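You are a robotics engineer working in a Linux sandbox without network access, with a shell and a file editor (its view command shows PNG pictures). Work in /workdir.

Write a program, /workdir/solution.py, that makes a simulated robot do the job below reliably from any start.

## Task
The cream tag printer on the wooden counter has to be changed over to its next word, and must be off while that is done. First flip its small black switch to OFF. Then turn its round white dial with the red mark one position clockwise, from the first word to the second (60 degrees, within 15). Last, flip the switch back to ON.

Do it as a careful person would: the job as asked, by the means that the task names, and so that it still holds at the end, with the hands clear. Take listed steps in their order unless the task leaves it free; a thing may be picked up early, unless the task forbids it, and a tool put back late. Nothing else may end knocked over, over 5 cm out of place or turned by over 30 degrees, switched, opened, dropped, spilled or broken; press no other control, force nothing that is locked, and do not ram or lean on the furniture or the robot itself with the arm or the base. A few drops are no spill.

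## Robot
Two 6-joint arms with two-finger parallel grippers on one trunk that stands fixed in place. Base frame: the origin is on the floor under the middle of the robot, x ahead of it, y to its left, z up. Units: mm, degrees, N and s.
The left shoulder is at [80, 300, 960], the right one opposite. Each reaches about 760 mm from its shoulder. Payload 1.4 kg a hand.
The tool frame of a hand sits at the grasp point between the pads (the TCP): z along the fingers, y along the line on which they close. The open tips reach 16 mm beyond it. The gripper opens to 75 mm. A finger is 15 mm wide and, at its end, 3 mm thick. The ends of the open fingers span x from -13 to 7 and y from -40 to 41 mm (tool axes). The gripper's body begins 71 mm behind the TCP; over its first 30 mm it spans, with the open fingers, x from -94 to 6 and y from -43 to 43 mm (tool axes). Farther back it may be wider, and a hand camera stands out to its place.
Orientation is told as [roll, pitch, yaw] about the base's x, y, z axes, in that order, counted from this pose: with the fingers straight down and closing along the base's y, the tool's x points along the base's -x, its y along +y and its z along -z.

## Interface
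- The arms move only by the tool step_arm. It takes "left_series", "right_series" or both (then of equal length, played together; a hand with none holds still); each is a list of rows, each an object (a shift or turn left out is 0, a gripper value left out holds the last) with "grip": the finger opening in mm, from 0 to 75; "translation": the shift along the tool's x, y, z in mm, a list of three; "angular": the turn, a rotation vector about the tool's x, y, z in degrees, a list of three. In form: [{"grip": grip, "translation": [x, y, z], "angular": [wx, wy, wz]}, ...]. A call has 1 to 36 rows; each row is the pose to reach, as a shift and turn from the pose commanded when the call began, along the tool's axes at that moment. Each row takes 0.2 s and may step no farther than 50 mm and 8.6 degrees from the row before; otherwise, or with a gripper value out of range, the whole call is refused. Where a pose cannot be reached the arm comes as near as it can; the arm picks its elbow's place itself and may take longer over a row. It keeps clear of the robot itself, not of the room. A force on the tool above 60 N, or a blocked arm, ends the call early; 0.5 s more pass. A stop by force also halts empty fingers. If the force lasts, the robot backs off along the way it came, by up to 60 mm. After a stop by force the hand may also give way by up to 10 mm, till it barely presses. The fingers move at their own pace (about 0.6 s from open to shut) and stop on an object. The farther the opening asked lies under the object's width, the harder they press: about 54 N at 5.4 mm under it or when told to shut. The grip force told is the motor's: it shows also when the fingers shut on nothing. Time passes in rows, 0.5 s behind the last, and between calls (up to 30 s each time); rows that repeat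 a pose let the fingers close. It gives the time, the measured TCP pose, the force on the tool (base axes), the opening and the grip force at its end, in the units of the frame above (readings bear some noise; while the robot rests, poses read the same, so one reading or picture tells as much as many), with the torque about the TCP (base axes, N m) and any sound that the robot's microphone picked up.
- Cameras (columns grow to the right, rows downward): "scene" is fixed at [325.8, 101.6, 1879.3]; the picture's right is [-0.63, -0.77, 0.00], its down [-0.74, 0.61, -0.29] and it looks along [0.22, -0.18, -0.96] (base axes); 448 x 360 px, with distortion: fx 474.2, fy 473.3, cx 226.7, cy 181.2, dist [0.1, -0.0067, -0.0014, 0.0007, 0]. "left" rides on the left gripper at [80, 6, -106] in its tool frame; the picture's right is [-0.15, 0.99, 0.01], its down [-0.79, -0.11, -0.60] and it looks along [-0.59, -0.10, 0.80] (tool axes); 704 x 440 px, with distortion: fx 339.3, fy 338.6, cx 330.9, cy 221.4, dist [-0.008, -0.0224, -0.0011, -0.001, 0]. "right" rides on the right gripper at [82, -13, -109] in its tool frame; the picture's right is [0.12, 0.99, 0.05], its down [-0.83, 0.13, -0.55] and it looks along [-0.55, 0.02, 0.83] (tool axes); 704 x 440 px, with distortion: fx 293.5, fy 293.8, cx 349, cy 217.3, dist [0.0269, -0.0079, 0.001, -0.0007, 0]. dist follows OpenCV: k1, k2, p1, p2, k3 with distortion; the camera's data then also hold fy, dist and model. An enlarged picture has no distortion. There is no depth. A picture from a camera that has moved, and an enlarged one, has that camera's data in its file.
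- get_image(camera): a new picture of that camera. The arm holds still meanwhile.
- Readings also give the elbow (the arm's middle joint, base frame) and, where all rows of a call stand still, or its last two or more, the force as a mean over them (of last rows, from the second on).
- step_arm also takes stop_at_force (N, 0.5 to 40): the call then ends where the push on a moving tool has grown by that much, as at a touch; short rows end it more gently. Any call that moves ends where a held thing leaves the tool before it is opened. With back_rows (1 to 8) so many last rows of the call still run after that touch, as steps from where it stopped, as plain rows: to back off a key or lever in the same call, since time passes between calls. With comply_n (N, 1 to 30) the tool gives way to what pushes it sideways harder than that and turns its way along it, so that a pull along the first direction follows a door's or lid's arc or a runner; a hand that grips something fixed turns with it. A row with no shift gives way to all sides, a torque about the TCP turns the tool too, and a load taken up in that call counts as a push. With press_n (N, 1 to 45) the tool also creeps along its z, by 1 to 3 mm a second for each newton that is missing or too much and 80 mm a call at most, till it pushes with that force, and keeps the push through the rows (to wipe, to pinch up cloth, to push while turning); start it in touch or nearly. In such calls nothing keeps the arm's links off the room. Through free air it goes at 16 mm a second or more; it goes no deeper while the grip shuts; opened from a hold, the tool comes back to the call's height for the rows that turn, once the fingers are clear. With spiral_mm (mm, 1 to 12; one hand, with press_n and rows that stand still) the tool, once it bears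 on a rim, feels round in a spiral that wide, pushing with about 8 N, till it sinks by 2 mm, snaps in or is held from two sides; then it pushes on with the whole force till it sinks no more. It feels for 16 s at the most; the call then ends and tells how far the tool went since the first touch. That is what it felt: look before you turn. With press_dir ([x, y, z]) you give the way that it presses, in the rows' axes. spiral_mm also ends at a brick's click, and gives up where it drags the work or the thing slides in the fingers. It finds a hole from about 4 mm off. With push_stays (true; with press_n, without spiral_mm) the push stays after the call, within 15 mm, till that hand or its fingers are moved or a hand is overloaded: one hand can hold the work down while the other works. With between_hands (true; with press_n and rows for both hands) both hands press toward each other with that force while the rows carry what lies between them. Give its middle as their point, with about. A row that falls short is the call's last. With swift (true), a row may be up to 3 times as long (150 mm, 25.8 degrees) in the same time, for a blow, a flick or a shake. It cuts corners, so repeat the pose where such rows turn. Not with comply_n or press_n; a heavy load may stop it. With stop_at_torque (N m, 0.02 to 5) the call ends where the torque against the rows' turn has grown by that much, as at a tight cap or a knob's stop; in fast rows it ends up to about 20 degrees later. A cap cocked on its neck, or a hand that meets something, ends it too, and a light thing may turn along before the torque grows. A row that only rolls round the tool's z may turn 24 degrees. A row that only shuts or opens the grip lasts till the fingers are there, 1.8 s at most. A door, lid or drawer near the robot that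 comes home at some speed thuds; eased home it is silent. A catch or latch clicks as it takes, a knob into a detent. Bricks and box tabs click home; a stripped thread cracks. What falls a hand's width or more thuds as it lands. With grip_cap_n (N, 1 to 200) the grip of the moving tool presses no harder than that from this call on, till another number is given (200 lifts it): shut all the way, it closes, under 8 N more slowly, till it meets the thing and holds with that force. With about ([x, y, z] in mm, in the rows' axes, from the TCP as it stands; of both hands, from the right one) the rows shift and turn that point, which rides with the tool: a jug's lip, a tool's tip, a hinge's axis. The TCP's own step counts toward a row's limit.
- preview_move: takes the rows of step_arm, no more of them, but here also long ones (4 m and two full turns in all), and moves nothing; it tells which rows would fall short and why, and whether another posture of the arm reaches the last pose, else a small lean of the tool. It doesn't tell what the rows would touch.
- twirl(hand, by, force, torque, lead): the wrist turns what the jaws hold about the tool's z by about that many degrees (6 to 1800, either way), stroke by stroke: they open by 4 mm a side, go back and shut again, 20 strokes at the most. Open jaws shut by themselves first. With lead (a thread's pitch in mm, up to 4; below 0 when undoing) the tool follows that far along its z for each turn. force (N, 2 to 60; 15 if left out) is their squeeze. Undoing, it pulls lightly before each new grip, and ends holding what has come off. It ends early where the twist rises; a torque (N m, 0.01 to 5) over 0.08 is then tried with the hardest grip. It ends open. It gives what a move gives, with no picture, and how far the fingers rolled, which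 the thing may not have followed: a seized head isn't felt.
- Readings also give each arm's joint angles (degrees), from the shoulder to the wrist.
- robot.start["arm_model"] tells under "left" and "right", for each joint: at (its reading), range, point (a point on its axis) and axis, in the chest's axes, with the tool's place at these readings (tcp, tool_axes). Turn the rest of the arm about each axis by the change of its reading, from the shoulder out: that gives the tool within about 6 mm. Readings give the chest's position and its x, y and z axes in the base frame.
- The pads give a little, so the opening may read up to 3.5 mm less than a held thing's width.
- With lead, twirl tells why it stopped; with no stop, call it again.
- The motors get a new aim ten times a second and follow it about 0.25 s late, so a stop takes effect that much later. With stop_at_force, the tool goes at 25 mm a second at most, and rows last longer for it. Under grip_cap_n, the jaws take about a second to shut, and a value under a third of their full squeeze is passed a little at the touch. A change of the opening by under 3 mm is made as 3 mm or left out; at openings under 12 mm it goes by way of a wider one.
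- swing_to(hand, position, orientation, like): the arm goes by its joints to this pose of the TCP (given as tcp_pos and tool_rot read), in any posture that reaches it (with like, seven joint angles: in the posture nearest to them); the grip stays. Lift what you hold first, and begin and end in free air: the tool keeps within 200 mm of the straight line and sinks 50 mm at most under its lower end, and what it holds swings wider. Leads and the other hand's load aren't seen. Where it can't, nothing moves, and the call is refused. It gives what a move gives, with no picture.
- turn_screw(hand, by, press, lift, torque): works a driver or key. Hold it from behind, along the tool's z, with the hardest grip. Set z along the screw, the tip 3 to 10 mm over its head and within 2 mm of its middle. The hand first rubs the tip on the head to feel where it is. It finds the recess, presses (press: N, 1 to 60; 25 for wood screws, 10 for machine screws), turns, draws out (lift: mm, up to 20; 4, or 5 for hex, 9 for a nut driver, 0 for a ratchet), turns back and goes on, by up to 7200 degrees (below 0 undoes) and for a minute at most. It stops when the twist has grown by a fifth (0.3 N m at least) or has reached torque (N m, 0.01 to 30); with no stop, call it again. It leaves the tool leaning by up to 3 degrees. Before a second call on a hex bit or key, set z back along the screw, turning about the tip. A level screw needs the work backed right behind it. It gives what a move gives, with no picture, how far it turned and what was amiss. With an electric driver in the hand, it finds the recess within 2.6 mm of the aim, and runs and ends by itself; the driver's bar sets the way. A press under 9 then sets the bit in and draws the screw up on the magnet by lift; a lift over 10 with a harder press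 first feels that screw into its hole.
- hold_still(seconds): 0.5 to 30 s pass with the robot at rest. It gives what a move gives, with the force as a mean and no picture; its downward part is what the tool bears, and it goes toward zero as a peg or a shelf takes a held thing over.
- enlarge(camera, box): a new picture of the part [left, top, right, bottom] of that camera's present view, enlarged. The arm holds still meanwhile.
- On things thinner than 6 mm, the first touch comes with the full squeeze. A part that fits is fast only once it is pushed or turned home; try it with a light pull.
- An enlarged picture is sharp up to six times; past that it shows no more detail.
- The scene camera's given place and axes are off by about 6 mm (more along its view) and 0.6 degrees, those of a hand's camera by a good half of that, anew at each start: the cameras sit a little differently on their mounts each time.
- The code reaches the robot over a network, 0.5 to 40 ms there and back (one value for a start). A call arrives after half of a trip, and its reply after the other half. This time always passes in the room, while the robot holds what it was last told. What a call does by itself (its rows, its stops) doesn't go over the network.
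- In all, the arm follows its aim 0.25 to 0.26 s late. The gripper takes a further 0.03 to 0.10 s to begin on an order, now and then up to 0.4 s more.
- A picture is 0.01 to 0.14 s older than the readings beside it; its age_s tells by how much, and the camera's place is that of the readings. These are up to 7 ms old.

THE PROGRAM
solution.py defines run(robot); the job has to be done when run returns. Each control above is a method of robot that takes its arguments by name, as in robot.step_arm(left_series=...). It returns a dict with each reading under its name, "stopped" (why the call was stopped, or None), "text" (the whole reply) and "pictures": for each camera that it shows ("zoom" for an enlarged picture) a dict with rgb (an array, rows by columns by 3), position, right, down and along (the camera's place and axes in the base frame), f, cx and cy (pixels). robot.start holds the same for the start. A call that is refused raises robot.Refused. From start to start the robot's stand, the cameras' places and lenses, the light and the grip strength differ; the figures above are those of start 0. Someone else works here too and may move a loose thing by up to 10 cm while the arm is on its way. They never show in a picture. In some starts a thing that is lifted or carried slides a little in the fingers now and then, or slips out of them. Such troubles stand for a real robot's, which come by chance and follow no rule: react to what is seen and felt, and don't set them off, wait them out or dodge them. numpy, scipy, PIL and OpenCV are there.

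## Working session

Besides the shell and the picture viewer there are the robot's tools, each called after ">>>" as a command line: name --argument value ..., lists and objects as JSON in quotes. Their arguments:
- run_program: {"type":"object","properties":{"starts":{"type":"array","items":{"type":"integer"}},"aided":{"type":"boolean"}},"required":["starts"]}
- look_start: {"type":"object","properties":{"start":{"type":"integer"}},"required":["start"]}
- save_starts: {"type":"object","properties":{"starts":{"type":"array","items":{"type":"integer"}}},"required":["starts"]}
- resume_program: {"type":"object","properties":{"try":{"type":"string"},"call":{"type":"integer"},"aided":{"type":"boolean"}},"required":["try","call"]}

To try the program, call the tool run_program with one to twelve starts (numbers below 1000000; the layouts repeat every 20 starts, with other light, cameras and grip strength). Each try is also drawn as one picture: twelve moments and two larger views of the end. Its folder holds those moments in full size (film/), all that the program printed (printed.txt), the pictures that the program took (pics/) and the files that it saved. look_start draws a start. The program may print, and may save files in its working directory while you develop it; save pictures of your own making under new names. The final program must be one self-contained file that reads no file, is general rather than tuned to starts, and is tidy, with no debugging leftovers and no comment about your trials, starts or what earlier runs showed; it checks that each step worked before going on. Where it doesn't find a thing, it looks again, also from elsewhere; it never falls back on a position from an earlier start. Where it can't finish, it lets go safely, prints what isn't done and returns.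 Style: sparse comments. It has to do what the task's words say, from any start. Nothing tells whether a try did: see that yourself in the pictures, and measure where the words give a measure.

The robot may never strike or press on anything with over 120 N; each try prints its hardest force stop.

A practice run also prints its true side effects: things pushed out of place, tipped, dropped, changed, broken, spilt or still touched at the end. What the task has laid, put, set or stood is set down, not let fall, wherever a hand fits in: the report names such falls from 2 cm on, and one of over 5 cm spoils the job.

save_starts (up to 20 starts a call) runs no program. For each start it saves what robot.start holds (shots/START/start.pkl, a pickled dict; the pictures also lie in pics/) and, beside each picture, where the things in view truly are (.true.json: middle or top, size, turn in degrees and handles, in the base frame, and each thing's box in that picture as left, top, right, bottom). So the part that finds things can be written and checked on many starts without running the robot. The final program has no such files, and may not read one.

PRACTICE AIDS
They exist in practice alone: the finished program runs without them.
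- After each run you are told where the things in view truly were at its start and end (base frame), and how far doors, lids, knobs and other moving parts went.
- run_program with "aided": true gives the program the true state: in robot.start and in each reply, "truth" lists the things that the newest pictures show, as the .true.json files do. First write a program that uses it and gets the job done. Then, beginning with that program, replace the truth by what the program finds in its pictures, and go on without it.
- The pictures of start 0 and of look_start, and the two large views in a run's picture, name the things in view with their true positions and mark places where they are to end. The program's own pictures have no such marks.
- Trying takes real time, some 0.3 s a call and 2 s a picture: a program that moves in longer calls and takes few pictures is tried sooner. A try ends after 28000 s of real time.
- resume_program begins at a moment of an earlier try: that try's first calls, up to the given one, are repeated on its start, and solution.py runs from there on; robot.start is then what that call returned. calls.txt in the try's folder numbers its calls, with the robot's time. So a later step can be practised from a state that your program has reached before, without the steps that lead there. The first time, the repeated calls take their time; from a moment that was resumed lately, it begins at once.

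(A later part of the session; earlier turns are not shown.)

>>> run_program --starts '[104,118,114,117,133,139]'

```text
start 104: the program ran to its end; ended at 87 s after 75 calls; force stops 0; side effects: none; picture: runs/011_start104/film.png
truly, at the start (base frame, mm): tag printer switch middle [688.0, -171.0, 958.0], turned to 50.0 degrees (shut 0.0, open 50.0); tag printer word dial middle [699.0, -36.0, 978.0], turned to 0.0 degrees (shut 0.0, open 180.0); laundry scale zero button middle [573.0, 126.0, 912.0], slid to -0.0 (shut 0.0, open 3.0); laundry scale middle [677.0, 202.0, 893.0], turned -95.0 degrees; creased tea towel middle [663.0, -461.0, 874.0], its own corners [[544.0, -273.0, 874.0], [513.0, -611.0, 874.0], [773.0, -644.0, 874.0], [804.0, -305.0, 874.0]], 100% lying open; tag printer print button middle [700.0, -120.0, 958.0], slid to -0.0 (shut 0.0, open 3.0); measuring jug middle [688.0, 542.0, 948.0], turned 175.0 degrees; tablet drawer middle [697.0, -84.0, 746.0], slid to 0.0 (shut 0.0, open 368.0); soap drawer middle [746.0, 469.0, 746.0], slid to 0.0 (shut 0.0, open 368.0); tag printer middle [744.0, -96.0, 964.0], turned -95.0 degrees; rag drawer middle [647.0, -637.0, 746.0], slid to -0.0 (shut 0.0, open 368.0)
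truly, at the end (base frame, mm): tag printer switch middle [698.0, -173.0, 958.0], turned to 50.0 degrees (shut 0.0, open 50.0); tag printer word dial middle [706.0, -38.0, 978.0], turned to 57.1 degrees (shut 0.0, open 180.0); creased tea towel middle [663.0, -461.0, 874.0], its own corners [[544.0, -273.0, 874.0], [513.0, -611.0, 874.0], [773.0, -644.0, 874.0], [804.0, -305.0, 874.0]], 100% lying open; laundry scale zero button middle [573.0, 126.0, 912.0], slid to -0.0 (shut 0.0, open 3.0); laundry scale middle [677.0, 202.0, 893.0], turned -95.0 degrees; tag printer print button middle [709.0, -122.0, 958.0], slid to -0.0 (shut 0.0, open 3.0); measuring jug middle [688.0, 542.0, 948.0], turned 175.0 degrees; tag printer middle [752.0, -97.0, 964.0], turned -94.0 degrees; tablet drawer middle [697.0, -84.0, 746.0], slid to 0.0 (shut 0.0, open 368.0)
truly, parts that move: tag printer switch turns from 0 (shut) to 50 (open) degrees: 50 at the start, 0 to 50 on the way, 50 at the end; tag printer word dial turns from 0 (shut) to 180 (open) degrees: 0 at the start, 0 to 57.2 on the way, 57.1 at the end; laundry scale zero button slides from 0 (shut) to 3 (open) mm: -0 at the start, -0 to -0 on the way, -0 at the end; tag printer print button slides from 0 (shut) to 3 (open) mm: -0 at the start, -0 to -0 on the way, -0 at the end; tablet drawer slides from 0 (shut) to 368 (open) mm: 0 at the start, 0 to 0 on the way, 0 at the end; soap drawer slides from 0 (shut) to 368 (open) mm: 0 at the start, 0 to 0 on the way, 0 at the end; rag drawer slides from 0 (shut) to 368 (open) mm: -0 at the start, -0 to -0 on the way, -0 at the end
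Done: switch to OFF.
Done: dial to the second word.
Done: switch back to ON.

start 118: the program ran to its end; ended at 91 s after 78 calls; force stops 0; side effects: none; picture: runs/011_start118/film.png
truly, at the start (base frame, mm): tag printer switch middle [715.0, -6.0, 972.0], turned to 50.0 degrees (shut 0.0, open 50.0); tag printer word dial middle [707.0, 129.0, 992.0], turned to 0.0 degrees (shut 0.0, open 180.0); laundry scale zero button middle [559.0, 271.0, 925.0], slid to -0.0 (shut 0.0, open 3.0); laundry scale middle [651.0, 361.0, 907.0], turned -87.0 degrees; creased tea towel middle [731.0, -297.0, 888.0], its own corners [[587.0, -127.0, 888.0], [604.0, -467.0, 888.0], [866.0, -461.0, 888.0], [849.0, -122.0, 888.0]], 100% lying open; tablet drawer middle [711.0, 82.0, 760.0], slid to 0.0 (shut 0.0, open 368.0); rag drawer middle [740.0, -472.0, 760.0], slid to -0.0 (shut 0.0, open 368.0); tag printer print button middle [719.0, 47.0, 972.0], slid to -0.0 (shut 0.0, open 3.0)
truly, at the end (base frame, mm): tag printer switch middle [720.0, -4.0, 972.0], turned to 49.7 degrees (shut 0.0, open 50.0); tag printer word dial middle [713.0, 131.0, 992.0], turned to 59.6 degrees (shut 0.0, open 180.0); laundry scale zero button middle [559.0, 271.0, 925.0], slid to -0.0 (shut 0.0, open 3.0); laundry scale middle [651.0, 361.0, 907.0], turned -87.0 degrees; creased tea towel middle [731.0, -297.0, 888.0], its own corners [[587.0, -127.0, 888.0], [604.0, -467.0, 888.0], [866.0, -461.0, 888.0], [849.0, -122.0, 888.0]], 100% lying open; tag printer print button middle [725.0, 48.0, 972.0], slid to -0.0 (shut 0.0, open 3.0); tag printer middle [765.0, 78.0, 978.0], turned -88.0 degrees; tablet drawer middle [711.0, 82.0, 760.0], slid to 0.0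 (shut 0.0, open 368.0); rag drawer middle [740.0, -472.0, 760.0], slid to -0.0 (shut 0.0, open 368.0)
truly, parts that move: tag printer switch turns from 0 (shut) to 50 (open) degrees: 50 at the start, 0 to 50 on the way, 49.7 at the end; tag printer word dial turns from 0 (shut) to 180 (open) degrees: 0 at the start, 0 to 59.6 on the way, 59.6 at the end; laundry scale zero button slides from 0 (shut) to 3 (open) mm: -0 at the start, -0 to -0 on the way, -0 at the end; tablet drawer slides from 0 (shut) to 368 (open) mm: 0 at the start, 0 to 0 on the way, 0 at the end; rag drawer slides from 0 (shut) to 368 (open) mm: -0 at the start, -0 to -0 on the way, -0 at the end; tag printer print button slides from 0 (shut) to 3 (open) mm: -0 at the start, -0 to -0 on the way, -0 at the end
Done: switch to OFF.
Done: dial to the second word.
Done: switch back to ON.

start 114: the program ran to its end; ended at 85 s after 75 calls; force stops 0; side effects: none; picture: runs/011_start114/film.png
truly, at the start (base frame, mm): tag printer switch middle [686.0, -162.0, 960.0], turned to 50.0 degrees (shut 0.0, open 50.0); tag printer word dial middle [691.0, -27.0, 980.0], turned to 0.0 degrees (shut 0.0, open 180.0); laundry scale zero button middle [559.0, 130.0, 913.0], slid to -0.0 (shut 0.0, open 3.0); laundry scale middle [660.0, 210.0, 895.0], turned -93.0 degrees; creased tea towel middle [672.0, -453.0, 875.0], its own corners [[546.0, -269.0, 875.0], [528.0, -609.0, 875.0], [790.0, -631.0, 875.0], [807.0, -291.0, 875.0]], 100% lying open; measuring jug middle [656.0, 551.0, 948.0], turned 177.0 degrees; tag printer print button middle [696.0, -110.0, 960.0], slid to -0.0 (shut 0.0, open 3.0); soap drawer middle [718.0, 480.0, 748.0], slid to 0.0 (shut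 0.0, open 368.0); tablet drawer middle [691.0, -74.0, 748.0], slid to 0.0 (shut 0.0, open 368.0); tag printer middle [738.0, -84.0, 966.0], turned -93.0 degrees; rag drawer middle [663.0, -629.0, 748.0], slid to -0.0 (shut 0.0, open 368.0)
truly, at the end (base frame, mm): tag printer switch middle [689.0, -163.0, 960.0], turned to 50.0 degrees (shut 0.0, open 50.0); tag printer word dial middle [692.0, -28.0, 980.0], turned to 59.5 degrees (shut 0.0, open 180.0); laundry scale zero button middle [559.0, 130.0, 913.0], slid to -0.0 (shut 0.0, open 3.0); laundry scale middle [660.0, 210.0, 895.0], turned -93.0 degrees; creased tea towel middle [672.0, -453.0, 875.0], its own corners [[546.0, -269.0, 875.0], [528.0, -609.0, 875.0], [790.0, -631.0, 875.0], [807.0, -291.0, 875.0]], 100% lying open; tag printer print button middle [698.0, -111.0, 960.0], slid to -0.0 (shut 0.0, open 3.0); tag printer middle [740.0, -85.0, 966.0], turned -92.0 degrees
truly, parts that move: tag printer switch turns from 0 (shut) to 50 (open) degrees: 50 at the start, 0 to 50 on the way, 50 at the end; tag printer word dial turns from 0 (shut) to 180 (open) degrees: 0 at the start, 0 to 59.5 on the way, 59.5 at the end; laundry scale zero button slides from 0 (shut) to 3 (open) mm: -0 at the start, -0 to -0 on the way, -0 at the end; tag printer print button slides from 0 (shut) to 3 (open) mm: -0 at the start, -0 to -0 on the way, -0 at the end; soap drawer slides from 0 (shut) to 368 (open) mm: 0 at the start, 0 to 0 on the way, 0 at the end; tablet drawer slides from 0 (shut) to 368 (open) mm: 0 at the start, 0 to 0 on the way, 0 at the end; rag drawer slides from 0 (shut) to 368 (open) mm: -0 at the start, -0 to -0 on the way, -0 at the end
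Done: switch to OFF.
Done: dial to the second word.
Done: switch back to ON.

start 117: the program ran to its end; ended at 88 s after 75 calls; force stops 0; side effects: none; picture: runs/011_start117/film.png
truly, at the start (base frame, mm): tag printer switch middle [694.0, -88.0, 974.0], turned to 50.0 degrees (shut 0.0, open 50.0); tag printer word dial middle [694.0, 47.0, 994.0], turned to 0.0 degrees (shut 0.0, open 180.0); laundry scale zero button middle [554.0, 198.0, 927.0], slid to -0.0 (shut 0.0, open 3.0); laundry scale middle [652.0, 282.0, 909.0], turned -90.0 degrees; creased tea towel middle [693.0, -380.0, 889.0], its own corners [[559.0, -202.0, 890.0], [556.0, -542.0, 890.0], [818.0, -552.0, 890.0], [821.0, -212.0, 890.0]], 100% lying open; tag printer print button middle [702.0, -36.0, 974.0], slid to -0.0 (shut 0.0, open 3.0); rag drawer middle [692.0, -556.0, 762.0], slid to -0.0 (shut 0.0, open 368.0); soap drawer middle [698.0, 554.0, 762.0], slid to 0.0 (shut 0.0, open 368.0); tablet drawer middle [695.0, -1.0, 762.0], slid to 0.0 (shut 0.0, open 368.0)
truly, at the end (base frame, mm): tag printer switch middle [700.0, -89.0, 974.0], turned to 49.8 degrees (shut 0.0, open 50.0); tag printer word dial middle [697.0, 46.0, 994.0], turned to 59.3 degrees (shut 0.0, open 180.0); laundry scale zero button middle [554.0, 198.0, 927.0], slid to -0.0 (shut 0.0, open 3.0); laundry scale middle [652.0, 282.0, 909.0], turned -90.0 degrees; creased tea towel middle [693.0, -380.0, 889.0], its own corners [[559.0, -202.0, 890.0], [556.0, -542.0, 890.0], [818.0, -552.0, 890.0], [821.0, -212.0, 890.0]], 100% lying open; tag printer print button middle [706.0, -37.0, 974.0], slid to -0.0 (shut 0.0, open 3.0); rag drawer middle [692.0, -556.0, 762.0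], slid to -0.0 (shut 0.0, open 368.0); soap drawer middle [698.0, 554.0, 762.0], slid to 0.0 (shut 0.0, open 368.0)
truly, parts that move: tag printer switch turns from 0 (shut) to 50 (open) degrees: 50 at the start, 0 to 50 on the way, 49.8 at the end; tag printer word dial turns from 0 (shut) to 180 (open) degrees: 0 at the start, 0 to 59.3 on the way, 59.3 at the end; laundry scale zero button slides from 0 (shut) to 3 (open) mm: -0 at the start, -0 to -0 on the way, -0 at the end; tag printer print button slides from 0 (shut) to 3 (open) mm: -0 at the start, -0 to -0 on the way, -0 at the end; rag drawer slides from 0 (shut) to 368 (open) mm: -0 at the start, -0 to -0 on the way, -0 at the end; soap drawer slides from 0 (shut) to 368 (open) mm: 0 at the start, 0 to 0 on the way, 0 at the end; tablet drawer slides from 0 (shut) to 368 (open) mm: 0 at the start, 0 to 0 on the way, 0 at the end
Done: switch to OFF.
Done: dial to the second word.
Done: switch back to ON.

start 133: the program ran to its end; ended at 89 s after 75 calls; force stops 0; side effects: none; picture: runs/011_start133/film.png
truly, at the start (base frame, mm): tag printer switch middle [709.0, -2.0, 969.0], turned to 50.0 degrees (shut 0.0, open 50.0); tag printer word dial middle [700.0, 132.0, 989.0], turned to 0.0 degrees (shut 0.0, open 180.0); laundry scale zero button middle [552.0, 275.0, 923.0], slid to -0.0 (shut 0.0, open 3.0); laundry scale middle [645.0, 365.0, 904.0], turned -87.0 degrees; creased tea towel middle [725.0, -293.0, 885.0], its own corners [[581.0, -124.0, 885.0], [599.0, -463.0, 885.0], [861.0, -458.0, 885.0], [843.0, -118.0, 885.0]], 100% lying open; tablet drawer middle [705.0, 85.0, 757.0], slid to 0.0 (shut 0.0, open 368.0); rag drawer middle [735.0,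 -469.0, 757.0], slid to -0.0 (shut 0.0, open 368.0); tag printer print button middle [713.0, 50.0, 969.0], slid to -0.0 (shut 0.0, open 3.0)
truly, at the end (base frame, mm): tag printer switch middle [713.0, -3.0, 969.0], turned to 49.7 degrees (shut 0.0, open 50.0); tag printer word dial middle [703.0, 132.0, 989.0], turned to 57.3 degrees (shut 0.0, open 180.0); laundry scale zero button middle [552.0, 275.0, 923.0], slid to -0.0 (shut 0.0, open 3.0); laundry scale middle [645.0, 365.0, 904.0], turned -87.0 degrees; creased tea towel middle [725.0, -293.0, 885.0], its own corners [[581.0, -124.0, 885.0], [599.0, -463.0, 885.0], [861.0, -458.0, 885.0], [843.0, -118.0, 885.0]], 100% lying open; tag printer print button middle [717.0, 50.0, 969.0], slid to -0.0 (shut 0.0, open 3.0); measuring jug middle [606.0, 703.0, 955.0], turned -177.0 degrees; tag printer middle [756.0, 80.0, 975.0], turned -86.0 degrees; rag drawer middle [735.0, -469.0, 757.0], slid to -0.0 (shut 0.0, open 368.0); tablet drawer middle [705.0, 85.0, 757.0], slid to 0.0 (shut 0.0, open 368.0)
truly, parts that move: tag printer switch turns from 0 (shut) to 50 (open) degrees: 50 at the start, 0 to 50 on the way, 49.7 at the end; tag printer word dial turns from 0 (shut) to 180 (open) degrees: 0 at the start, 0 to 57.3 on the way, 57.3 at the end; laundry scale zero button slides from 0 (shut) to 3 (open) mm: -0 at the start, -0 to -0 on the way, -0 at the end; tablet drawer slides from 0 (shut) to 368 (open) mm: 0 at the start, 0 to 0 on the way, 0 at the end; rag drawer slides from 0 (shut) to 368 (open) mm: -0 at the start, -0 to -0 on the way, -0 at the end; tag printer print button slides from 0 (shut) to 3 (open) mm: -0 at the start, -0 to -0 on the way, -0 at the end
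Done: switch to OFF.
Done: dial to the second word.
Done: switch back to ON.

start 139: the program ran to its end; ended at 86 s after 75 calls; force stops 0; side effects: none; picture: runs/011_start139/film.png
truly, at the start (base frame, mm): tag printer switch middle [697.0, -153.0, 968.0], turned to 50.0 degrees (shut 0.0, open 50.0); tag printer word dial middle [701.0, -18.0, 988.0], turned to 0.0 degrees (shut 0.0, open 180.0); laundry scale zero button middle [567.0, 137.0, 922.0], slid to -0.0 (shut 0.0, open 3.0); laundry scale middle [667.0, 218.0, 903.0], turned -92.0 degrees; creased tea towel middle [687.0, -444.0, 884.0], its own corners [[559.0, -262.0, 884.0], [545.0, -602.0, 884.0], [806.0, -621.0, 884.0], [820.0, -281.0, 884.0]], 100% lying open; measuring jug middle [660.0, 559.0, 955.0], turned 178.0 degrees; tag printer print button middle [707.0, -101.0, 968.0], slid to -0.0 (shut 0.0, open 3.0); soap drawer middle [722.0, 489.0, 756.0], slid to 0.0 (shut 0.0, open 368.0); tablet drawer middle [701.0, -66.0, 756.0], slid to 0.0 (shut 0.0, open 368.0); rag drawer middle [680.0, -620.0, 756.0], slid to -0.0 (shut 0.0, open 368.0)
truly, at the end (base frame, mm): tag printer switch middle [703.0, -155.0, 968.0], turned to 50.0 degrees (shut 0.0, open 50.0); tag printer word dial middle [704.0, -20.0, 988.0], turned to 59.2 degrees (shut 0.0, open 180.0); laundry scale zero button middle [567.0, 137.0, 922.0], slid to -0.0 (shut 0.0, open 3.0); laundry scale middle [667.0, 218.0, 903.0], turned -92.0 degrees; creased tea towel middle [687.0, -444.0, 884.0], its own corners [[559.0, -262.0, 884.0], [545.0, -602.0, 884.0], [806.0, -621.0, 884.0], [820.0, -281.0, 884.0]], 100% lying open; measuring jug middle [660.0, 559.0, 955.0], turned 178.0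 degrees; tag printer print button middle [711.0, -103.0, 968.0], slid to -0.0 (shut 0.0, open 3.0); tag printer middle [752.0, -76.0, 974.0], turned -91.0 degrees; water still switch middle [798.0, 539.0, 921.0], turned to -0.0 degrees (shut 0.0, open 50.0)
truly, parts that move: tag printer switch turns from 0 (shut) to 50 (open) degrees: 50 at the start, 0 to 50 on the way, 50 at the end; tag printer word dial turns from 0 (shut) to 180 (open) degrees: 0 at the start, 0 to 59.5 on the way, 59.2 at the end; laundry scale zero button slides from 0 (shut) to 3 (open) mm: -0 at the start, -0 to -0 on the way, -0 at the end; tag printer print button slides from 0 (shut) to 3 (open) mm: -0 at the start, -0 to -0 on the way, -0 at the end; soap drawer slides from 0 (shut) to 368 (open) mm: 0 at the start, 0 to 0 on the way, 0 at the end; tablet drawer slides from 0 (shut) to 368 (open) mm: 0 at the start, 0 to 0 on the way, 0 at the end; rag drawer slides from 0 (shut) to 368 (open) mm: -0 at the start, -0 to -0 on the way, -0 at the end; water still switch turns from 0 (shut) to 50 (open) degrees: -0 at the start, -0 to -0 on the way, -0 at the end
Done: switch to OFF.
Done: dial to the second word.
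Done: switch back to ON.
```

```bash
cd /workdir && cat dev/main.py
```

```text
"""Change the tag printer over: switch off, dial on to the second word, switch on.

The printer is found by fitting its outline to pictures. The arms' readings are too
rough for its controls, so each hand is steered by its own camera.

Printer frame (mm): origin on the counter under the middle of the panel, x to the
right as one faces the panel, y up, z out of the panel.
"""
import itertools
from contextlib import suppress

import cv2
import numpy as np
from numpy.lib.stride_tricks import sliding_window_view
from scipy.spatial.transform import Rotation

SWITCH = np.array([80.0, 80.0, 0.0])
DIAL = np.array([-55.0, 105.0, 0.0])
MIDDLE = np.array([0.0, 90.0, 0.0])
ON, OFF = 25, -25  # the lever's slope
SECOND_WORD = 60  # clockwise from the first word, which is left of the dial
MARK_HEIGHT, DIAL_WIDTH, LEVER_THICKNESS = 23, 31, 8
DIAL_LEEWAY = 8
LEEWAY = np.array([2.5, 3.0, 2.0])  # of the fingers at a control

OPEN = 75
TIP = np.array([0.0, 0.0, 16.0])  # tool frame
PAD = np.array([-1.0, 0.0, 7.0])
WRIST = np.array([-44.0, 0.0, -200.0])
FINGERS_DOWN = np.diag([-1.0, 1.0, -1.0])
FINGERS_AT_PANEL = np.array([[0, -1, 0], [-1, 0, 0], [0, 0, -1.0]])
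FACING_ROBOT = np.array([[0, 0, -1], [-1, 0, 0], [0, 1, 0.0]])

DARK, LIGHT, EITHER, COVER = 1, -1, 0, None  # a part against what surrounds it
GOOD_FIT, SURE_FIT = 0.6, 0.8


class Trouble(Exception):
    pass


# ---- geometry ----

def rot(axes, angles):
    return Rotation.from_euler(axes, angles, degrees=True).as_matrix()


def spin(vector):
    return Rotation.from_rotvec(vector, degrees=True).as_matrix()


def spin_of(turn):
    return Rotation.from_matrix(turn[:3, :3]).as_rotvec(degrees=True)


def pose(turn, place, point=(0, 0, 0)):
    """The pose with that orientation which puts its own `point` at `place`."""
    result = np.eye(4)
    result[:3, :3] = turn[:3, :3]
    result[:3, 3] = place - turn[:3, :3] @ point
    return result


def carry(by, points):
    return points @ by[:3, :3].T + by[:3, 3]


def upright(printer):
    yaw = np.degrees(np.arctan2(printer[0, 0], -printer[1, 0]))
    return pose(rot("z", yaw) @ FACING_ROBOT, carry(printer, MIDDLE), MIDDLE)


def box(x, y, z):
    return np.array(list(itertools.product(x, y, z)), float)


def rings(*height_radius):
    around = np.radians(np.arange(0, 360, 15))
    return np.array([[r * np.cos(a), r * np.sin(a), z] for z, r in height_radius for a in around])


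def rounded_box(x, y, z, r):
    ball = rings(*[(r * np.sin(a), r * np.cos(a)) for a in np.radians(np.linspace(-90, 90, 9))])
    return (box(*[(low + r, high - r) for low, high in (x, y, z)])[:, None] + ball).reshape(-1, 3)


# ---- shapes: lists of convex parts, from front to back ----

def lever(slope):
    return box((-7.5, 7.5), (-3.5, 3.5), (1, 25.5)) @ rot("x", -slope).T + SWITCH


def fingers(opening):
    root = np.vstack([box((-19, 7), (-1, 8), [-8]), box((-95, 7), (-3, 32), [-62])])
    end = np.vstack([box((-5, 6.3), (0, 2.8), [16]), box((-28.7, 6.3), (-0.4, 8.1), [-14])])
    return [((part + [0, opening / 2, 0]) * [1, side, 1], shade)
            for part, shade in ((root, COVER), (end, DARK)) for side in (1, -1)]


LEVER_SWEEP = np.vstack([lever(slope) for slope in (OFF - 10, 0, ON + 10)])
KNOB = (rings((0, 16), (19.5, 15), (22, 14)) + DIAL, EITHER)
BUTTON = (rings((0, 9.3), (4.5, 9.3), (5.5, 8.4)) + [28, 85, 0], DARK)
TRAY = (rounded_box((-53.8, 53.8), (1.6, 17.1), (-1, 67), 3), DARK)
SLOT = (box((-39.8, 39.8), (20.6, 30.1), (0, 2.4)), DARK)
DISPLAY = (box((15, 84.7), (125.1, 151.2), [1.6]), LIGHT)
BEZEL = (box((12, 87.7), (122.2, 154.1), (0, 1)), DARK)
LID = (rings((170, 40), (179, 40), (182, 37))[:, [0, 2, 1]] + [0, 0, -70], DARK)
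HOUSING = (rounded_box((-115, 115), (5.5, 170), (-140, 0), 12), LIGHT)
PRINTER = [(LEVER_SWEEP, COVER), KNOB, BUTTON, TRAY, SLOT, DISPLAY, BEZEL, HOUSING]
PRINTER_FROM_ABOVE = [LID, (LEVER_SWEEP, COVER), KNOB, BUTTON, TRAY, HOUSING]


# ---- seeing ----

def best(matches):
    return max(matches, key=lambda match: match[0], default=(0, None))


class View:
    """One undistorted picture. Poses of shapes are in the camera's frame."""

    def __init__(self, picture):
        self.lens = np.array([[picture["f"], 0, picture["cx"]],
                              [0, picture.get("fy", picture["f"]), picture["cy"]], [0, 0, 1]])
        self.size = picture["rgb"].shape[1::-1]
        maps = cv2.initUndistortRectifyMap(self.lens, np.array(picture.get("dist", [0] * 5), float),
                                           None, self.lens, self.size, cv2.CV_32FC1)
        self.rgb = self.sample(picture["rgb"].astype(np.float32), np.dstack(maps))
        self.grey = cv2.GaussianBlur(self.rgb.mean(axis=2), (0, 0), 0.8)
        axes = np.array([picture["right"], picture["down"], picture["along"]]).T
        self.camera = pose(spin(spin_of(axes)), picture["position"])
        self.hidden = np.zeros(self.grey.shape, np.uint8)

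    @staticmethod
    def sample(image, pixels):
        return cv2.remap(image, pixels.astype(np.float32), None, cv2.INTER_LINEAR,
                         borderMode=cv2.BORDER_REPLICATE)

    def project(self, at, points):
        rays = carry(at, points) @ self.lens.T
        return rays[..., :2] / np.maximum(rays[..., 2:], 20)

    def ray(self, pixel):
        ray = np.linalg.solve(self.lens, [*pixel, 1])
        return ray / np.linalg.norm(ray)

    def silhouette(self, at, part):
        hull = cv2.convexHull(np.round(self.project(at, part)).astype(np.int32))
        return cv2.fillConvexPoly(np.zeros_like(self.hidden), hull, 1)

    def hide(self, shape, at):
        for part, _ in shape:
            self.hidden |= cv2.dilate(self.silhouette(at, part), np.ones((5, 5), np.uint8))

    def outline(self, shape, at, gap):
        """Visible outline points, their outward normals in the picture and their shades."""
        covered = self.hidden.copy()
        found = []
        for part, shade in shape:
            pixels = self.project(at, part)
            first = cv2.convexHull(pixels.astype(np.float32), returnPoints=False)[:, 0]
            if shade is not COVER:
                second = np.roll(first, -1)
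                sides = pixels[second] - pixels[first]
                lengths = np.linalg.norm(sides, axis=1) + 1e-9
                ends = np.cumsum(lengths)
                along = np.arange(gap / 2, ends[-1], gap)
                side = np.searchsorted(ends, along)
                rest = ((ends[side] - along) / lengths[side])[:, None]
                points = part[first[side]] * rest + part[second[side]] * (1 - rest)
                normals = sides[side, ::-1] * [1, -1] / lengths[side, None]
                spots = np.round(self.project(at, points)).astype(int)
                seen = ((spots >= 3) & (spots < np.array(self.size) - 3)).all(axis=1)
                seen[seen] = covered[spots[seen, 1], spots[seen, 0]] == 0
                found.append((points[seen], normals[seen], np.full(seen.sum(), shade)))
            cv2.fillConvexPoly(covered, np.round(pixels[first]).astype(np.int32), 1)
        return [np.concatenate(column) for column in zip(*found)]

    def edges(self, pixels, normals, shades, reach):
        """How far along each normal the picture has an edge, and how clear it is (0 to 1)."""
        steps = np.arange(-reach - 2, reach + 3)
        lines = self.sample(self.grey, pixels[:, None] + steps[:, None] * normals[:, None])
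        rise = (lines[:, 2:] - lines[:, :-2]) / (lines.mean(axis=1, keepdims=True) + 10)
        rise = np.where(shades[:, None] == EITHER, abs(rise), rise * shades[:, None])
        inner = rise[:, 1:-1]
        peaks = inner * ((inner >= rise[:, :-2]) & (inner > rise[:, 2:]))
        peaks *= np.exp(-0.5 * (steps[2:-2] / reach) ** 2)
        row, best = np.arange(len(pixels)), peaks.argmax(axis=1)
        before, top, after = (rise[row, best + k] for k in range(3))
        fine = (before - after) / np.minimum(2 * (before - 2 * top + after), -1e-6)
        return best - reach + np.clip(fine, -0.5, 0.5), np.clip(peaks[row, best] / 0.15, 0, 1)

    def search(self, shape, guesses, reach):
        """Slide each guess over the picture to where it matches; best matches first."""
        down, right = np.gradient(np.log(cv2.GaussianBlur(self.grey, (0, 0), 2) + 10))
        scale = np.hypot(right, down) + 0.02
        windows = [sliding_window_view(np.pad(slope / scale, reach), (2 * reach + 1,) * 2)
                   [:, :, ::2, ::2] for slope in (right, down)]
        matches = []
        for at in guesses:
            points, normals, shades = self.outline(shape, at, 8)
            if len(points) < 15:
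                continue
            x, y = np.round(self.project(at, points)).astype(int).T
            wanted = (normals.T * shades).astype(np.float32)
            score = sum(np.einsum("i,ijk->jk", w, window[y, x]) for w, window in zip(wanted, windows))
            shift = 2 * np.array(np.unravel_index(score.argmax(), score.shape)[::-1]) - reach
            middle = points.mean(axis=0)
            ray = self.ray(self.project(at, middle) + shift)
            matches.append((score.max() / (len(points) + 60),
                            pose(at, ray / ray[2] * carry(at, middle)[2], middle)))
        return [at for _, at in sorted(matches, key=lambda match: -match[0])]

    def refine(self, shape, guess, turn_slack, reaches=(12, 10, 8, 6, 4, 3, 2, 2)):
        """Pull the outline on to the edges. Gives the share of it that fits, and the pose."""
        middle = np.mean([part.mean(axis=0) for part, shade in shape if shade is not COVER], axis=0)
        stiffness = 1 / np.repeat([turn_slack, 50.0], 3) ** 2
        change = np.zeros(6)

        def changed(by):
            return guess @ pose(spin(by[:3]), middle + by[3:], middle)

        def misses(by):
            return ((self.project(changed(by), points) - pixels) * normals).sum(axis=1) - offsets

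        for reach in reaches:
            points, normals, shades = self.outline(shape, changed(change), 3)
            if len(points) < 40:
                return 0.0, guess
            pixels = self.project(changed(change), points)
            offsets, clear = self.edges(pixels, normals, shades, reach)
            for spread in (reach, reach / 2, reach / 3):
                miss = misses(change)
                slopes = np.array([misses(change + d) - miss for d in np.eye(6) * 0.01]) / 0.01
                weighted = slopes * 0.2 * clear / (1 + (miss / spread) ** 2) ** 2
                change = change - np.linalg.solve(weighted @ slopes.T + np.diag(stiffness),
                                                  weighted @ miss + stiffness * change)
        self.last = misses(change), clear, normals  #D
        # Edges count only as far as they fit both ways, across and along.
        fitting = normals[(abs(misses(change)) < 1.5) & (clear > 0.3)]
        share = abs(np.linalg.det(fitting.T @ fitting)) / (np.linalg.det(normals.T @ normals) + 1)
        return np.sqrt(share), changed(change)

    def printer_near(self, guess):
        """The printer's pose from a rough one, or None."""
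        middle = carry(guess, MIDDLE)
        share, at = self.refine(PRINTER, guess, 5)
        if share > GOOD_FIT and np.linalg.norm(carry(at, MIDDLE) - middle) < 6:
            return at
        fits = [(share, at)]
        sight = middle / np.linalg.norm(middle)
        for reach in (20, 70, 170):
            guesses = [pose(spin(sight * roll) @ guess[:3, :3], middle * far, MIDDLE)
                       for roll in (-6, -3, 0, 3, 6)
                       for far in np.exp(np.linspace(-1, 1, 3 + reach // 20 * 2) * reach / 400)]
            fits += [self.refine(PRINTER, at, 5) for at in self.search(PRINTER, guesses, reach)[:5]]
            if best(fits)[0] > SURE_FIT:
                break
        share, at = self.refine(PRINTER, best(fits)[1], 5, (6, 4, 3, 2, 2))
        return at if share > GOOD_FIT else None

    def candidates(self, shape):
        """Likely poses of the printer, wherever it stands within reach."""
        eye, from_base = self.camera[:3, 3], np.linalg.inv(self.camera)
        guesses = []
        for pixel in itertools.product(*[range(40, length, 80) for length in self.size]):
            ray = self.camera[:3, :3] @ self.ray(pixel)
            for far in np.geomspace(220, 1700, 30):
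                place = eye + far * ray
                if 450 < place[0] < 1000 and abs(place[1]) < 500 and 850 < place[2] < 1100:
                    guesses += [from_base @ pose(rot("z", yaw) @ FACING_ROBOT, place, MIDDLE)
                                for yaw in range(-32, 33, 8)]
        return self.search(shape, guesses, 44)

    def lever_slope(self, printer):
        area = (self.silhouette(printer, LEVER_SWEEP) > 0) & (self.hidden == 0)
        if area.sum() < 100:
            return None
        darkness = -np.log(self.grey[area] + 10)
        matches = []
        for slope in range(OFF - 5, ON + 6, 5):
            inside = self.silhouette(printer, lever(slope))[area]
            if 0 < inside.mean() < 1:
                matches.append((np.corrcoef(inside, darkness)[0, 1], slope))
        match, slope = best(matches)
        self.match = match  #D
        return slope if match > 0.5 else None

    def shows_word(self, printer):
        """Whether the display has writing on it (it is blank when off); None if out of sight."""
        x, y = np.meshgrid(np.arange(19, 82.0), np.arange(129, 148.0))
        pixels = self.project(printer, np.dstack([x, y, np.full_like(x, 1.5)]))
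        seen = ((pixels > 0) & (pixels < self.size)).all(axis=2)
        grey = self.sample(self.grey, pixels)[seen & (self.sample(self.hidden, pixels) == 0)]
        if len(grey) < x.size / 3:
            return None
        self.ink = np.percentile(grey, 10) / np.percentile(grey, 60)  #D
        return np.percentile(grey, 10) < 0.8 * np.percentile(grey, 60)

    def switch_is(self, printer, state):
        slope = self.lever_slope(printer)
        return slope is not None and slope / state > 0.5 and self.shows_word(printer) == (state == ON)

    def dial_angle(self, printer):
        left, up = np.meshgrid(*[np.arange(-16, 16, 0.2)] * 2)
        top = np.dstack([-left, up, np.full_like(up, MARK_HEIGHT)]) + DIAL
        colour = np.log(self.sample(self.rgb, self.project(printer, top)) + 15)
        red = cv2.GaussianBlur(colour[..., 0] - colour[..., 1], (0, 0), 2)
        red = (red - np.median(red)) * (np.hypot(left, up) < 16)
        if red.max() < 0.12:
            return None
        _, patches = cv2.connectedComponents((red > red.max() / 2).astype(np.uint8))
        mark = np.dstack([left, up])[patches == patches.flat[red.argmax()]]
        if len(mark) < 200:
            return None
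        outward = mark.mean(axis=0) / np.linalg.norm(mark.mean(axis=0))
        lengthwise = np.linalg.eigh(np.cov(mark.T))[1][:, 1]
        pointing = outward + 2 * lengthwise * (lengthwise @ outward)
        return np.degrees(np.arctan2(pointing[1], pointing[0]))


# ---- moving ----

def aim(roll, dip=0):
    """Fingers at the panel and dipped. Roll counts clockwise from the camera being under them."""
    return rot("x", -dip) @ FINGERS_AT_PANEL @ rot("z", roll)


class Hand:
    """One arm. `read` and `command` are poses of the tool in the base frame. `at` is its true
    pose in the printer's frame: what the last picture showed, carried on by the readings."""

    def __init__(self, robot, side):
        self.robot, self.side = robot, side
        self.outward = 1 if side == "left" else -1
        self.note(robot.start)
        self.command = self.read
        self.rest = pose(FACING_ROBOT @ aim(-90 * self.outward),
                         self.read[:3, 3] + [60, 30 * self.outward, 160])
        self.raised = self.at_panel = self.calibrated = False
        self.calibrate(View(robot.start["pictures"][side]))

    def note(self, reply):
        self.read = pose(rot("xyz", reply[f"{self.side}_tool_rot"]) @ FINGERS_DOWN,
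                         reply[f"{self.side}_tcp_pos"])
        self.opening = reply[f"{self.side}_gripper_width"]

    def calibrate(self, view):
        """Find the tool's pose in the camera's frame by the fingertips."""
        shape = fingers(self.opening)
        self.mount = np.linalg.inv(view.camera) @ self.read
        guesses = [pose(self.mount, carry(self.mount, TIP) * far, TIP)
                   for far in np.linspace(0.82, 1.18, 19)]
        share, mount = best([view.refine(shape, guess, 0.2, (8, 6, 4, 3, 2, 2))
                             for guess in view.search(shape, guesses, 40)[:3]])
        LOG('calib', self.side, share, (mount - self.mount)[:3, 3])  #D
        if share > 0.75:
            self.mount, self.calibrated = mount, True

    def anchor(self, printer, at):
        self.axes = upright(printer)[:3, :3]
        self.read_then, self.at_then = self.read, at

    @property
    def at(self):
        shift = carry(self.read, WRIST) - carry(self.read_then, WRIST)
        return pose(self.at_then @ np.linalg.inv(self.read_then) @ self.read,
                    carry(self.at_then, WRIST) + self.axes.T @ shift, WRIST)

    def reading_for(self, goal):
        shift = carry(goal, WRIST) - carry(self.at, WRIST)
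        return pose(self.read @ np.linalg.inv(self.at) @ goal,
                    carry(self.read, WRIST) + self.axes @ shift, WRIST)

    def command_for(self, goal):
        """The command leads the goal by as much as the soft arm trails it now."""
        reading = self.reading_for(goal)
        return pose(self.command @ np.linalg.inv(self.read) @ reading,
                    (reading + self.command - self.read)[:3, 3])

    def play(self, commands, grip=None, **options):
        steps = [np.linalg.inv(self.command) @ command for command in commands]
        rows = [{"translation": step[:3, 3].tolist(), "angular": spin_of(step).tolist()}
                for step in steps]
        if grip is not None:
            rows = [dict(row, grip=grip) for row in rows]
        reply = self.robot.step_arm(**{f"{self.side}_series": rows}, **options)
        self.note(reply)
        self.command = self.read if reply["stopped"] else commands[-1]
        LOG('play', self, steps, reply)  #D
        if reply["stopped"]:
            raise Trouble(f"the {self.side} arm was stopped: {reply['stopped']}")
        return reply

    def travel(self, command, pace=30, grip=None):
        way = np.linalg.inv(self.command) @ command
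        shift, turn = way[:3, 3], spin_of(way)
        rows = min(36, int(max(np.linalg.norm(shift) / pace, np.linalg.norm(turn) / 7)) + 1)
        return self.play([self.command @ pose(spin(turn * k), shift * k)
                          for k in np.arange(1, rows + 1) / rows], grip)

    def go(self, goal, pace=10, grip=None):
        return self.travel(self.command_for(goal), pace, grip)

    def take(self, width, force):
        self.play([self.command] * 3, 0, grip_cap_n=force)
        if abs(self.opening - width) > 5:
            raise Trouble(f"the {self.side} fingers don't hold their control")

    def swing(self, axis, pivot, angle):
        self.play([self.command_for(pose(rot(axis, by), pivot, pivot) @ self.at)
                   for by in np.linspace(0, angle, 4 + int(abs(angle) / 6))[1:]])

    def relax(self):
        """Give up the command's lead, and lean a little away from the panel."""
        self.travel(self.reading_for(pose(self.at, self.at[:3, 3] + [0, 0, 3])), 15)

    def let_go(self):
        self.relax()
        self.play([self.command] * 3, min(self.opening + 36, OPEN))

    def view(self):
        view = View(self.robot.get_image(camera=self.side)["pictures"][self.side])
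        if not self.calibrated and self.opening > 60:
            self.calibrate(view)
        view.hide(fingers(self.opening), self.mount)
        return view

    def look(self):
        """Fix the hand's pose by a new picture; gives the picture and the printer's pose in it."""
        for _ in range(2):
            view = self.view()
            printer = view.printer_near(self.mount @ np.linalg.inv(self.at))
            LOG('look', self, view, printer)  #D
            if printer is not None:
                self.anchor(view.camera @ printer, np.linalg.inv(printer) @ self.mount)
                return view, printer
        raise Trouble(f"the {self.side} camera doesn't find the panel")

    def lift(self):
        if not self.raised:
            self.travel(pose(self.read, [*self.read[:2, 3], self.rest[2, 3] - 40]))
            self.travel(self.rest)
            self.raised = True

    def face(self, printer, turn, x):
        """Come before the panel, far enough off for the readings' error, and look at it."""
        self.lift()
        self.anchor(printer, np.linalg.inv(printer) @ self.read)
        self.at_panel = True
        for place in ([x, 135, 160], [x - 50, 155, 190], [x + 50, 155, 190]):
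            self.travel(self.reading_for(pose(turn, place)), grip=OPEN)
            with suppress(Trouble):
                seen = self.look()
                if self.calibrated:
                    return seen
        raise Trouble(f"the {self.side} camera doesn't find the panel and the fingers")

    def approach(self, turn, point, place, clear, grip):
        """Bring a point of the tool straight in to a place, lined up by the depth `clear`.

        Corrections are blended into forward steps, which keeps the joints' friction on one side.
        """
        for more in (55, 35, 20, 8, 0):
            self.go(pose(turn, [*place[:2], clear + more], point), 12, grip)
            if more in (55, 8):
                self.look()
        self.line_up(turn, point, [*place[:2], clear], LEEWAY + 1, 100)
        for depth in np.linspace(clear, place[2], 4)[1:]:
            self.go(pose(turn, [*place[:2], depth], point), 5)
        return self.line_up(turn, point, place, LEEWAY, 12)

    def line_up(self, turn, point, place, leeway, most):
        for _ in range(5):
            seen = self.look()
            miss = abs(carry(self.at, point) - place)
            if (miss < leeway).all():
                return seen
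            if miss.max() > most:
                break
            for _ in range(8):
                self.go(pose(turn, place, point), 5)
                if (abs(carry(self.at, point) - place) < 0.6 * leeway).all():
                    break
        raise Trouble(f"the {self.side} hand doesn't line up with its control")

    def back_off(self, depth, rise):
        x, y, z = carry(self.at, TIP)
        if z < depth - 10:
            self.travel(self.reading_for(pose(self.at, [x, y + rise, depth], TIP)), 12)

    def withdraw(self):
        if self.at_panel:
            if carry(self.at, TIP)[2] < 35:
                self.let_go()
            self.back_off(55, 10)
            self.back_off(130, 45)
        self.lift()
        self.travel(self.rest, grip=OPEN)
        self.at_panel = False


# ---- the job ----

def find_printer(hand):
    """The printer's rough pose in the base frame, by the scene camera or else the hand's."""
    for _ in range(2):
        view = View(hand.robot.get_image(camera="scene")["pictures"]["scene"])
        fits = [view.refine(PRINTER_FROM_ABOVE, guess, 1, (6, 5, 4, 3, 2, 2))
                for guess in view.candidates(PRINTER_FROM_ABOVE)[:12]]
        share, printer = best(fits)
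        LOG('scene', upright(view.camera @ printer), share)  #D
        if share > GOOD_FIT:
            return upright(view.camera @ printer)
        hand.lift()
    for yaw in (35, 15, 55):
        turn = rot("z", -yaw * hand.outward) @ FACING_ROBOT @ aim(-90 * hand.outward, 10)
        hand.travel(pose(turn, hand.rest[:3, 3] + [0, -180 * hand.outward, 0]))
        view = hand.view()
        for guess in view.candidates(PRINTER)[:3]:
            printer = view.printer_near(guess)
            LOG('lookout', yaw, printer is not None and carry(view.camera @ printer, DIAL))  #D
            if printer is not None:
                return upright(view.camera @ printer)
    raise Trouble("the printer isn't found")


def flip_switch(hand, state):
    """Pinch the lever and rock it past its middle; once let go, it snaps home."""
    turn = aim(90)
    view, printer = hand.face(find_printer(hand), turn, 30)
    if view.switch_is(printer, state):
        return
    hand.approach(turn, TIP, SWITCH + [0, 0, 7], 36, 50)
    hand.relax()
    hand.take(LEVER_THICKNESS, 200)
    slope = 12 if state == ON else -8  # any lower, and the wrist would near the counter
    hand.swing("x", SWITCH, -slope - np.degrees(np.arcsin(hand.at[1, 2])))
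    hand.let_go()
    hand.back_off(70, 15)
    view, printer = hand.look()
    if not view.switch_is(printer, state):
        raise Trouble("the switch isn't seen to have gone over")


def turn_dial(hand, word):
    """Take the dial by its sides and turn it about its own axis."""
    turn = aim(-103) @ rot("y", 8)  # the lean keeps the camera off the counter as the hand turns
    hand.face(find_printer(hand), turn, -10)
    view, printer = hand.approach(turn, PAD, DIAL + [0, 0, 16], 45, OPEN)
    angle = view.dial_angle(printer)
    if angle is None:
        raise Trouble("the dial's mark isn't seen")
    if abs(word - angle) < DIAL_LEEWAY:
        return
    hand.take(DIAL_WIDTH, 30)
    hand.swing("z", DIAL, -np.clip(word - angle, -10, 65))
    hand.let_go()
    hand.back_off(55, 15)
    view, printer = hand.look()
    angle = view.dial_angle(printer)
    if angle is None or abs(word - angle) > DIAL_LEEWAY:
        raise Trouble("the dial's mark isn't seen at the second word")


def attempt(action, hand, *arguments):
    try:
        action(hand, *arguments)
    except (Trouble, hand.robot.Refused) as trouble:
        print(f"Trouble: {trouble}.")
        return False
    return True


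def run(robot):
    left, right = Hand(robot, "left"), Hand(robot, "right")
    steps = [("switch to OFF", flip_switch, right, OFF),
             ("dial to the second word", turn_dial, left, SECOND_WORD),
             ("switch back to ON", flip_switch, right, ON)]
    failures = 0
    while steps and failures < 4:
        name, action, hand, goal = steps[0]
        if attempt(action, hand, goal):
            print(f"Done: {name}.")
            steps, failures = steps[1:], 0
        else:
            failures += 1
        if not any(attempt(Hand.withdraw, hand) for _ in range(3)):
            print(f"Not done: the {hand.side} hand isn't drawn clear.")
            break
    for name, *_ in steps:
        print(f"Not done: {name}.")
```

```bash
cd /workdir && ls; ls dev; cat dev/mk.sh; cat dev/log.py; ls tries 2>/dev/null | tail -20
```

```text
dev
pics
runs
shots
solution.py
start0
a.png
b.png
ba.pkl
ba.py
base.py
data.py
f.png
fba.py
fing0.py
fit0.py
fits.pkl
kin.py
left.png
log.py
looks.py
m1.png
m2.png
main.py
main_006.py
mk.sh
rect.py
right.png
s.txt
strokes.py
t2.py
t_bundle.py
t_cal.py
t_cal_all.py
t_hand.py
t_scene.py
t_scene_all.py
t_score.py
vis0.py
x_pinch.py
#!/bin/bash
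cd /workdir/dev
if [ "$1" = clean ]; then grep -v '#D$' main.py > ../solution.py; else cat main.py log.py $1 > ../solution.py; fi


np.set_printoptions(suppress=True, precision=1, linewidth=200)
def _w(*a):
    with open('trace.txt', 'a') as f: print(*a, file=f)
def LOG(kind, *a):
    if kind == 'play':
        h, steps, r = a
        extra = [l for l in r['text'].split('\n') if not l.startswith(('left_', 'right_', 'time', 'chest')) and 'joints allow' not in l]
        ok = hasattr(h, 'axes')
        _w(f"{r['time']:5.1f}", h.side[0], 'cmd', (h.at[:3, :3] if ok else np.eye(3)) @ steps[-1][:3, 3], 'at', carry(h.at, TIP if h.side == 'right' else PAD) if ok else h.read[:3, 3], 'lag', (h.axes.T if ok else np.eye(3)) @ (h.command - h.read)[:3, 3], round(np.linalg.norm(spin_of(h.command @ np.linalg.inv(h.read))), 1), 'F', r[h.side + '_force'], 'Mx', r[h.side + '_moment'][0], 'dip', round(float(np.degrees(np.arcsin(-h.at[1, 2]))), 1) if ok else '', 'w', h.opening, 'j6', r[h.side + '_joint angles'][-1], r['stopped'] or '', *extra, *[(k, v) for k, v in r.items() if not k.startswith(('left', 'right', 'time', 'chest', 'text', 'stopped', 'pictures', 'truth'))])
    elif kind == 'look':
        h, v, p = a
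        import pickle; pickle.dump((h.side, v.rgb.round().astype('u1'), v.lens, np.packbits(v.hidden), p, h.mount @ np.linalg.inv(h.at), carry(h.at, TIP)), open('looks.pkl', 'ab'))
        if p is None: return _w('      LOOK none')
        at = np.linalg.inv(p) @ h.mount; pt = TIP if h.side == 'right' else PAD
        v.match = 0
        s = v.lever_slope(p); d = v.dial_angle(p) if h.side == 'left' else None
        _w('      LOOK', round(v.refine(PRINTER, p, 5, (2,))[0], 2), 'at', carry(at, pt), 'jump', carry(at, pt) - carry(h.at, pt), spin_of(at @ np.linalg.inv(h.at)), 'lever', s, round(v.match, 2), 'word', v.shows_word(p), round(float(getattr(v, 'ink', 0)), 2), 'dial', d if d is None else round(d, 1))
    elif kind == 'scene':
        _w('scene', None if a[0] is None else carry(a[0], DIAL), round(a[1], 2))
    else: _w(kind, *a)
```

```bash
cd /workdir && ls runs; ls runs/011*; d=$(ls -d runs/011* | head -1); find $d -name trace.txt | head
```

```text
002_start1
003_start0
004_start1
004_start2
004_start3
004_start4
005_start0
005_start1
006_start0
006_start1
006_start3
009_start104
009_start110
009_start112
009_start114
009_start116
009_start117
009_start118
009_start127
009_start131
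009_start133
009_start135
009_start139
010_start0
010_start104
010_start118
011_start104
011_start114
011_start117
011_start118
011_start133
011_start139
runs/011_start104:
calls.txt
film
film.png
looks.pkl
pics
printed.txt
solution.py
trace.txt

runs/011_start114:
calls.txt
film
film.png
looks.pkl
pics
printed.txt
solution.py
trace.txt

runs/011_start117:
calls.txt
film
film.png
looks.pkl
pics
printed.txt
solution.py
trace.txt

runs/011_start118:
calls.txt
film
film.png
looks.pkl
pics
printed.txt
solution.py
trace.txt

runs/011_start133:
calls.txt
film
film.png
looks.pkl
pics
printed.txt
solution.py
trace.txt

runs/011_start139:
calls.txt
film
film.png
looks.pkl
pics
printed.txt
solution.py
trace.txt
runs/011_start104/trace.txt
```

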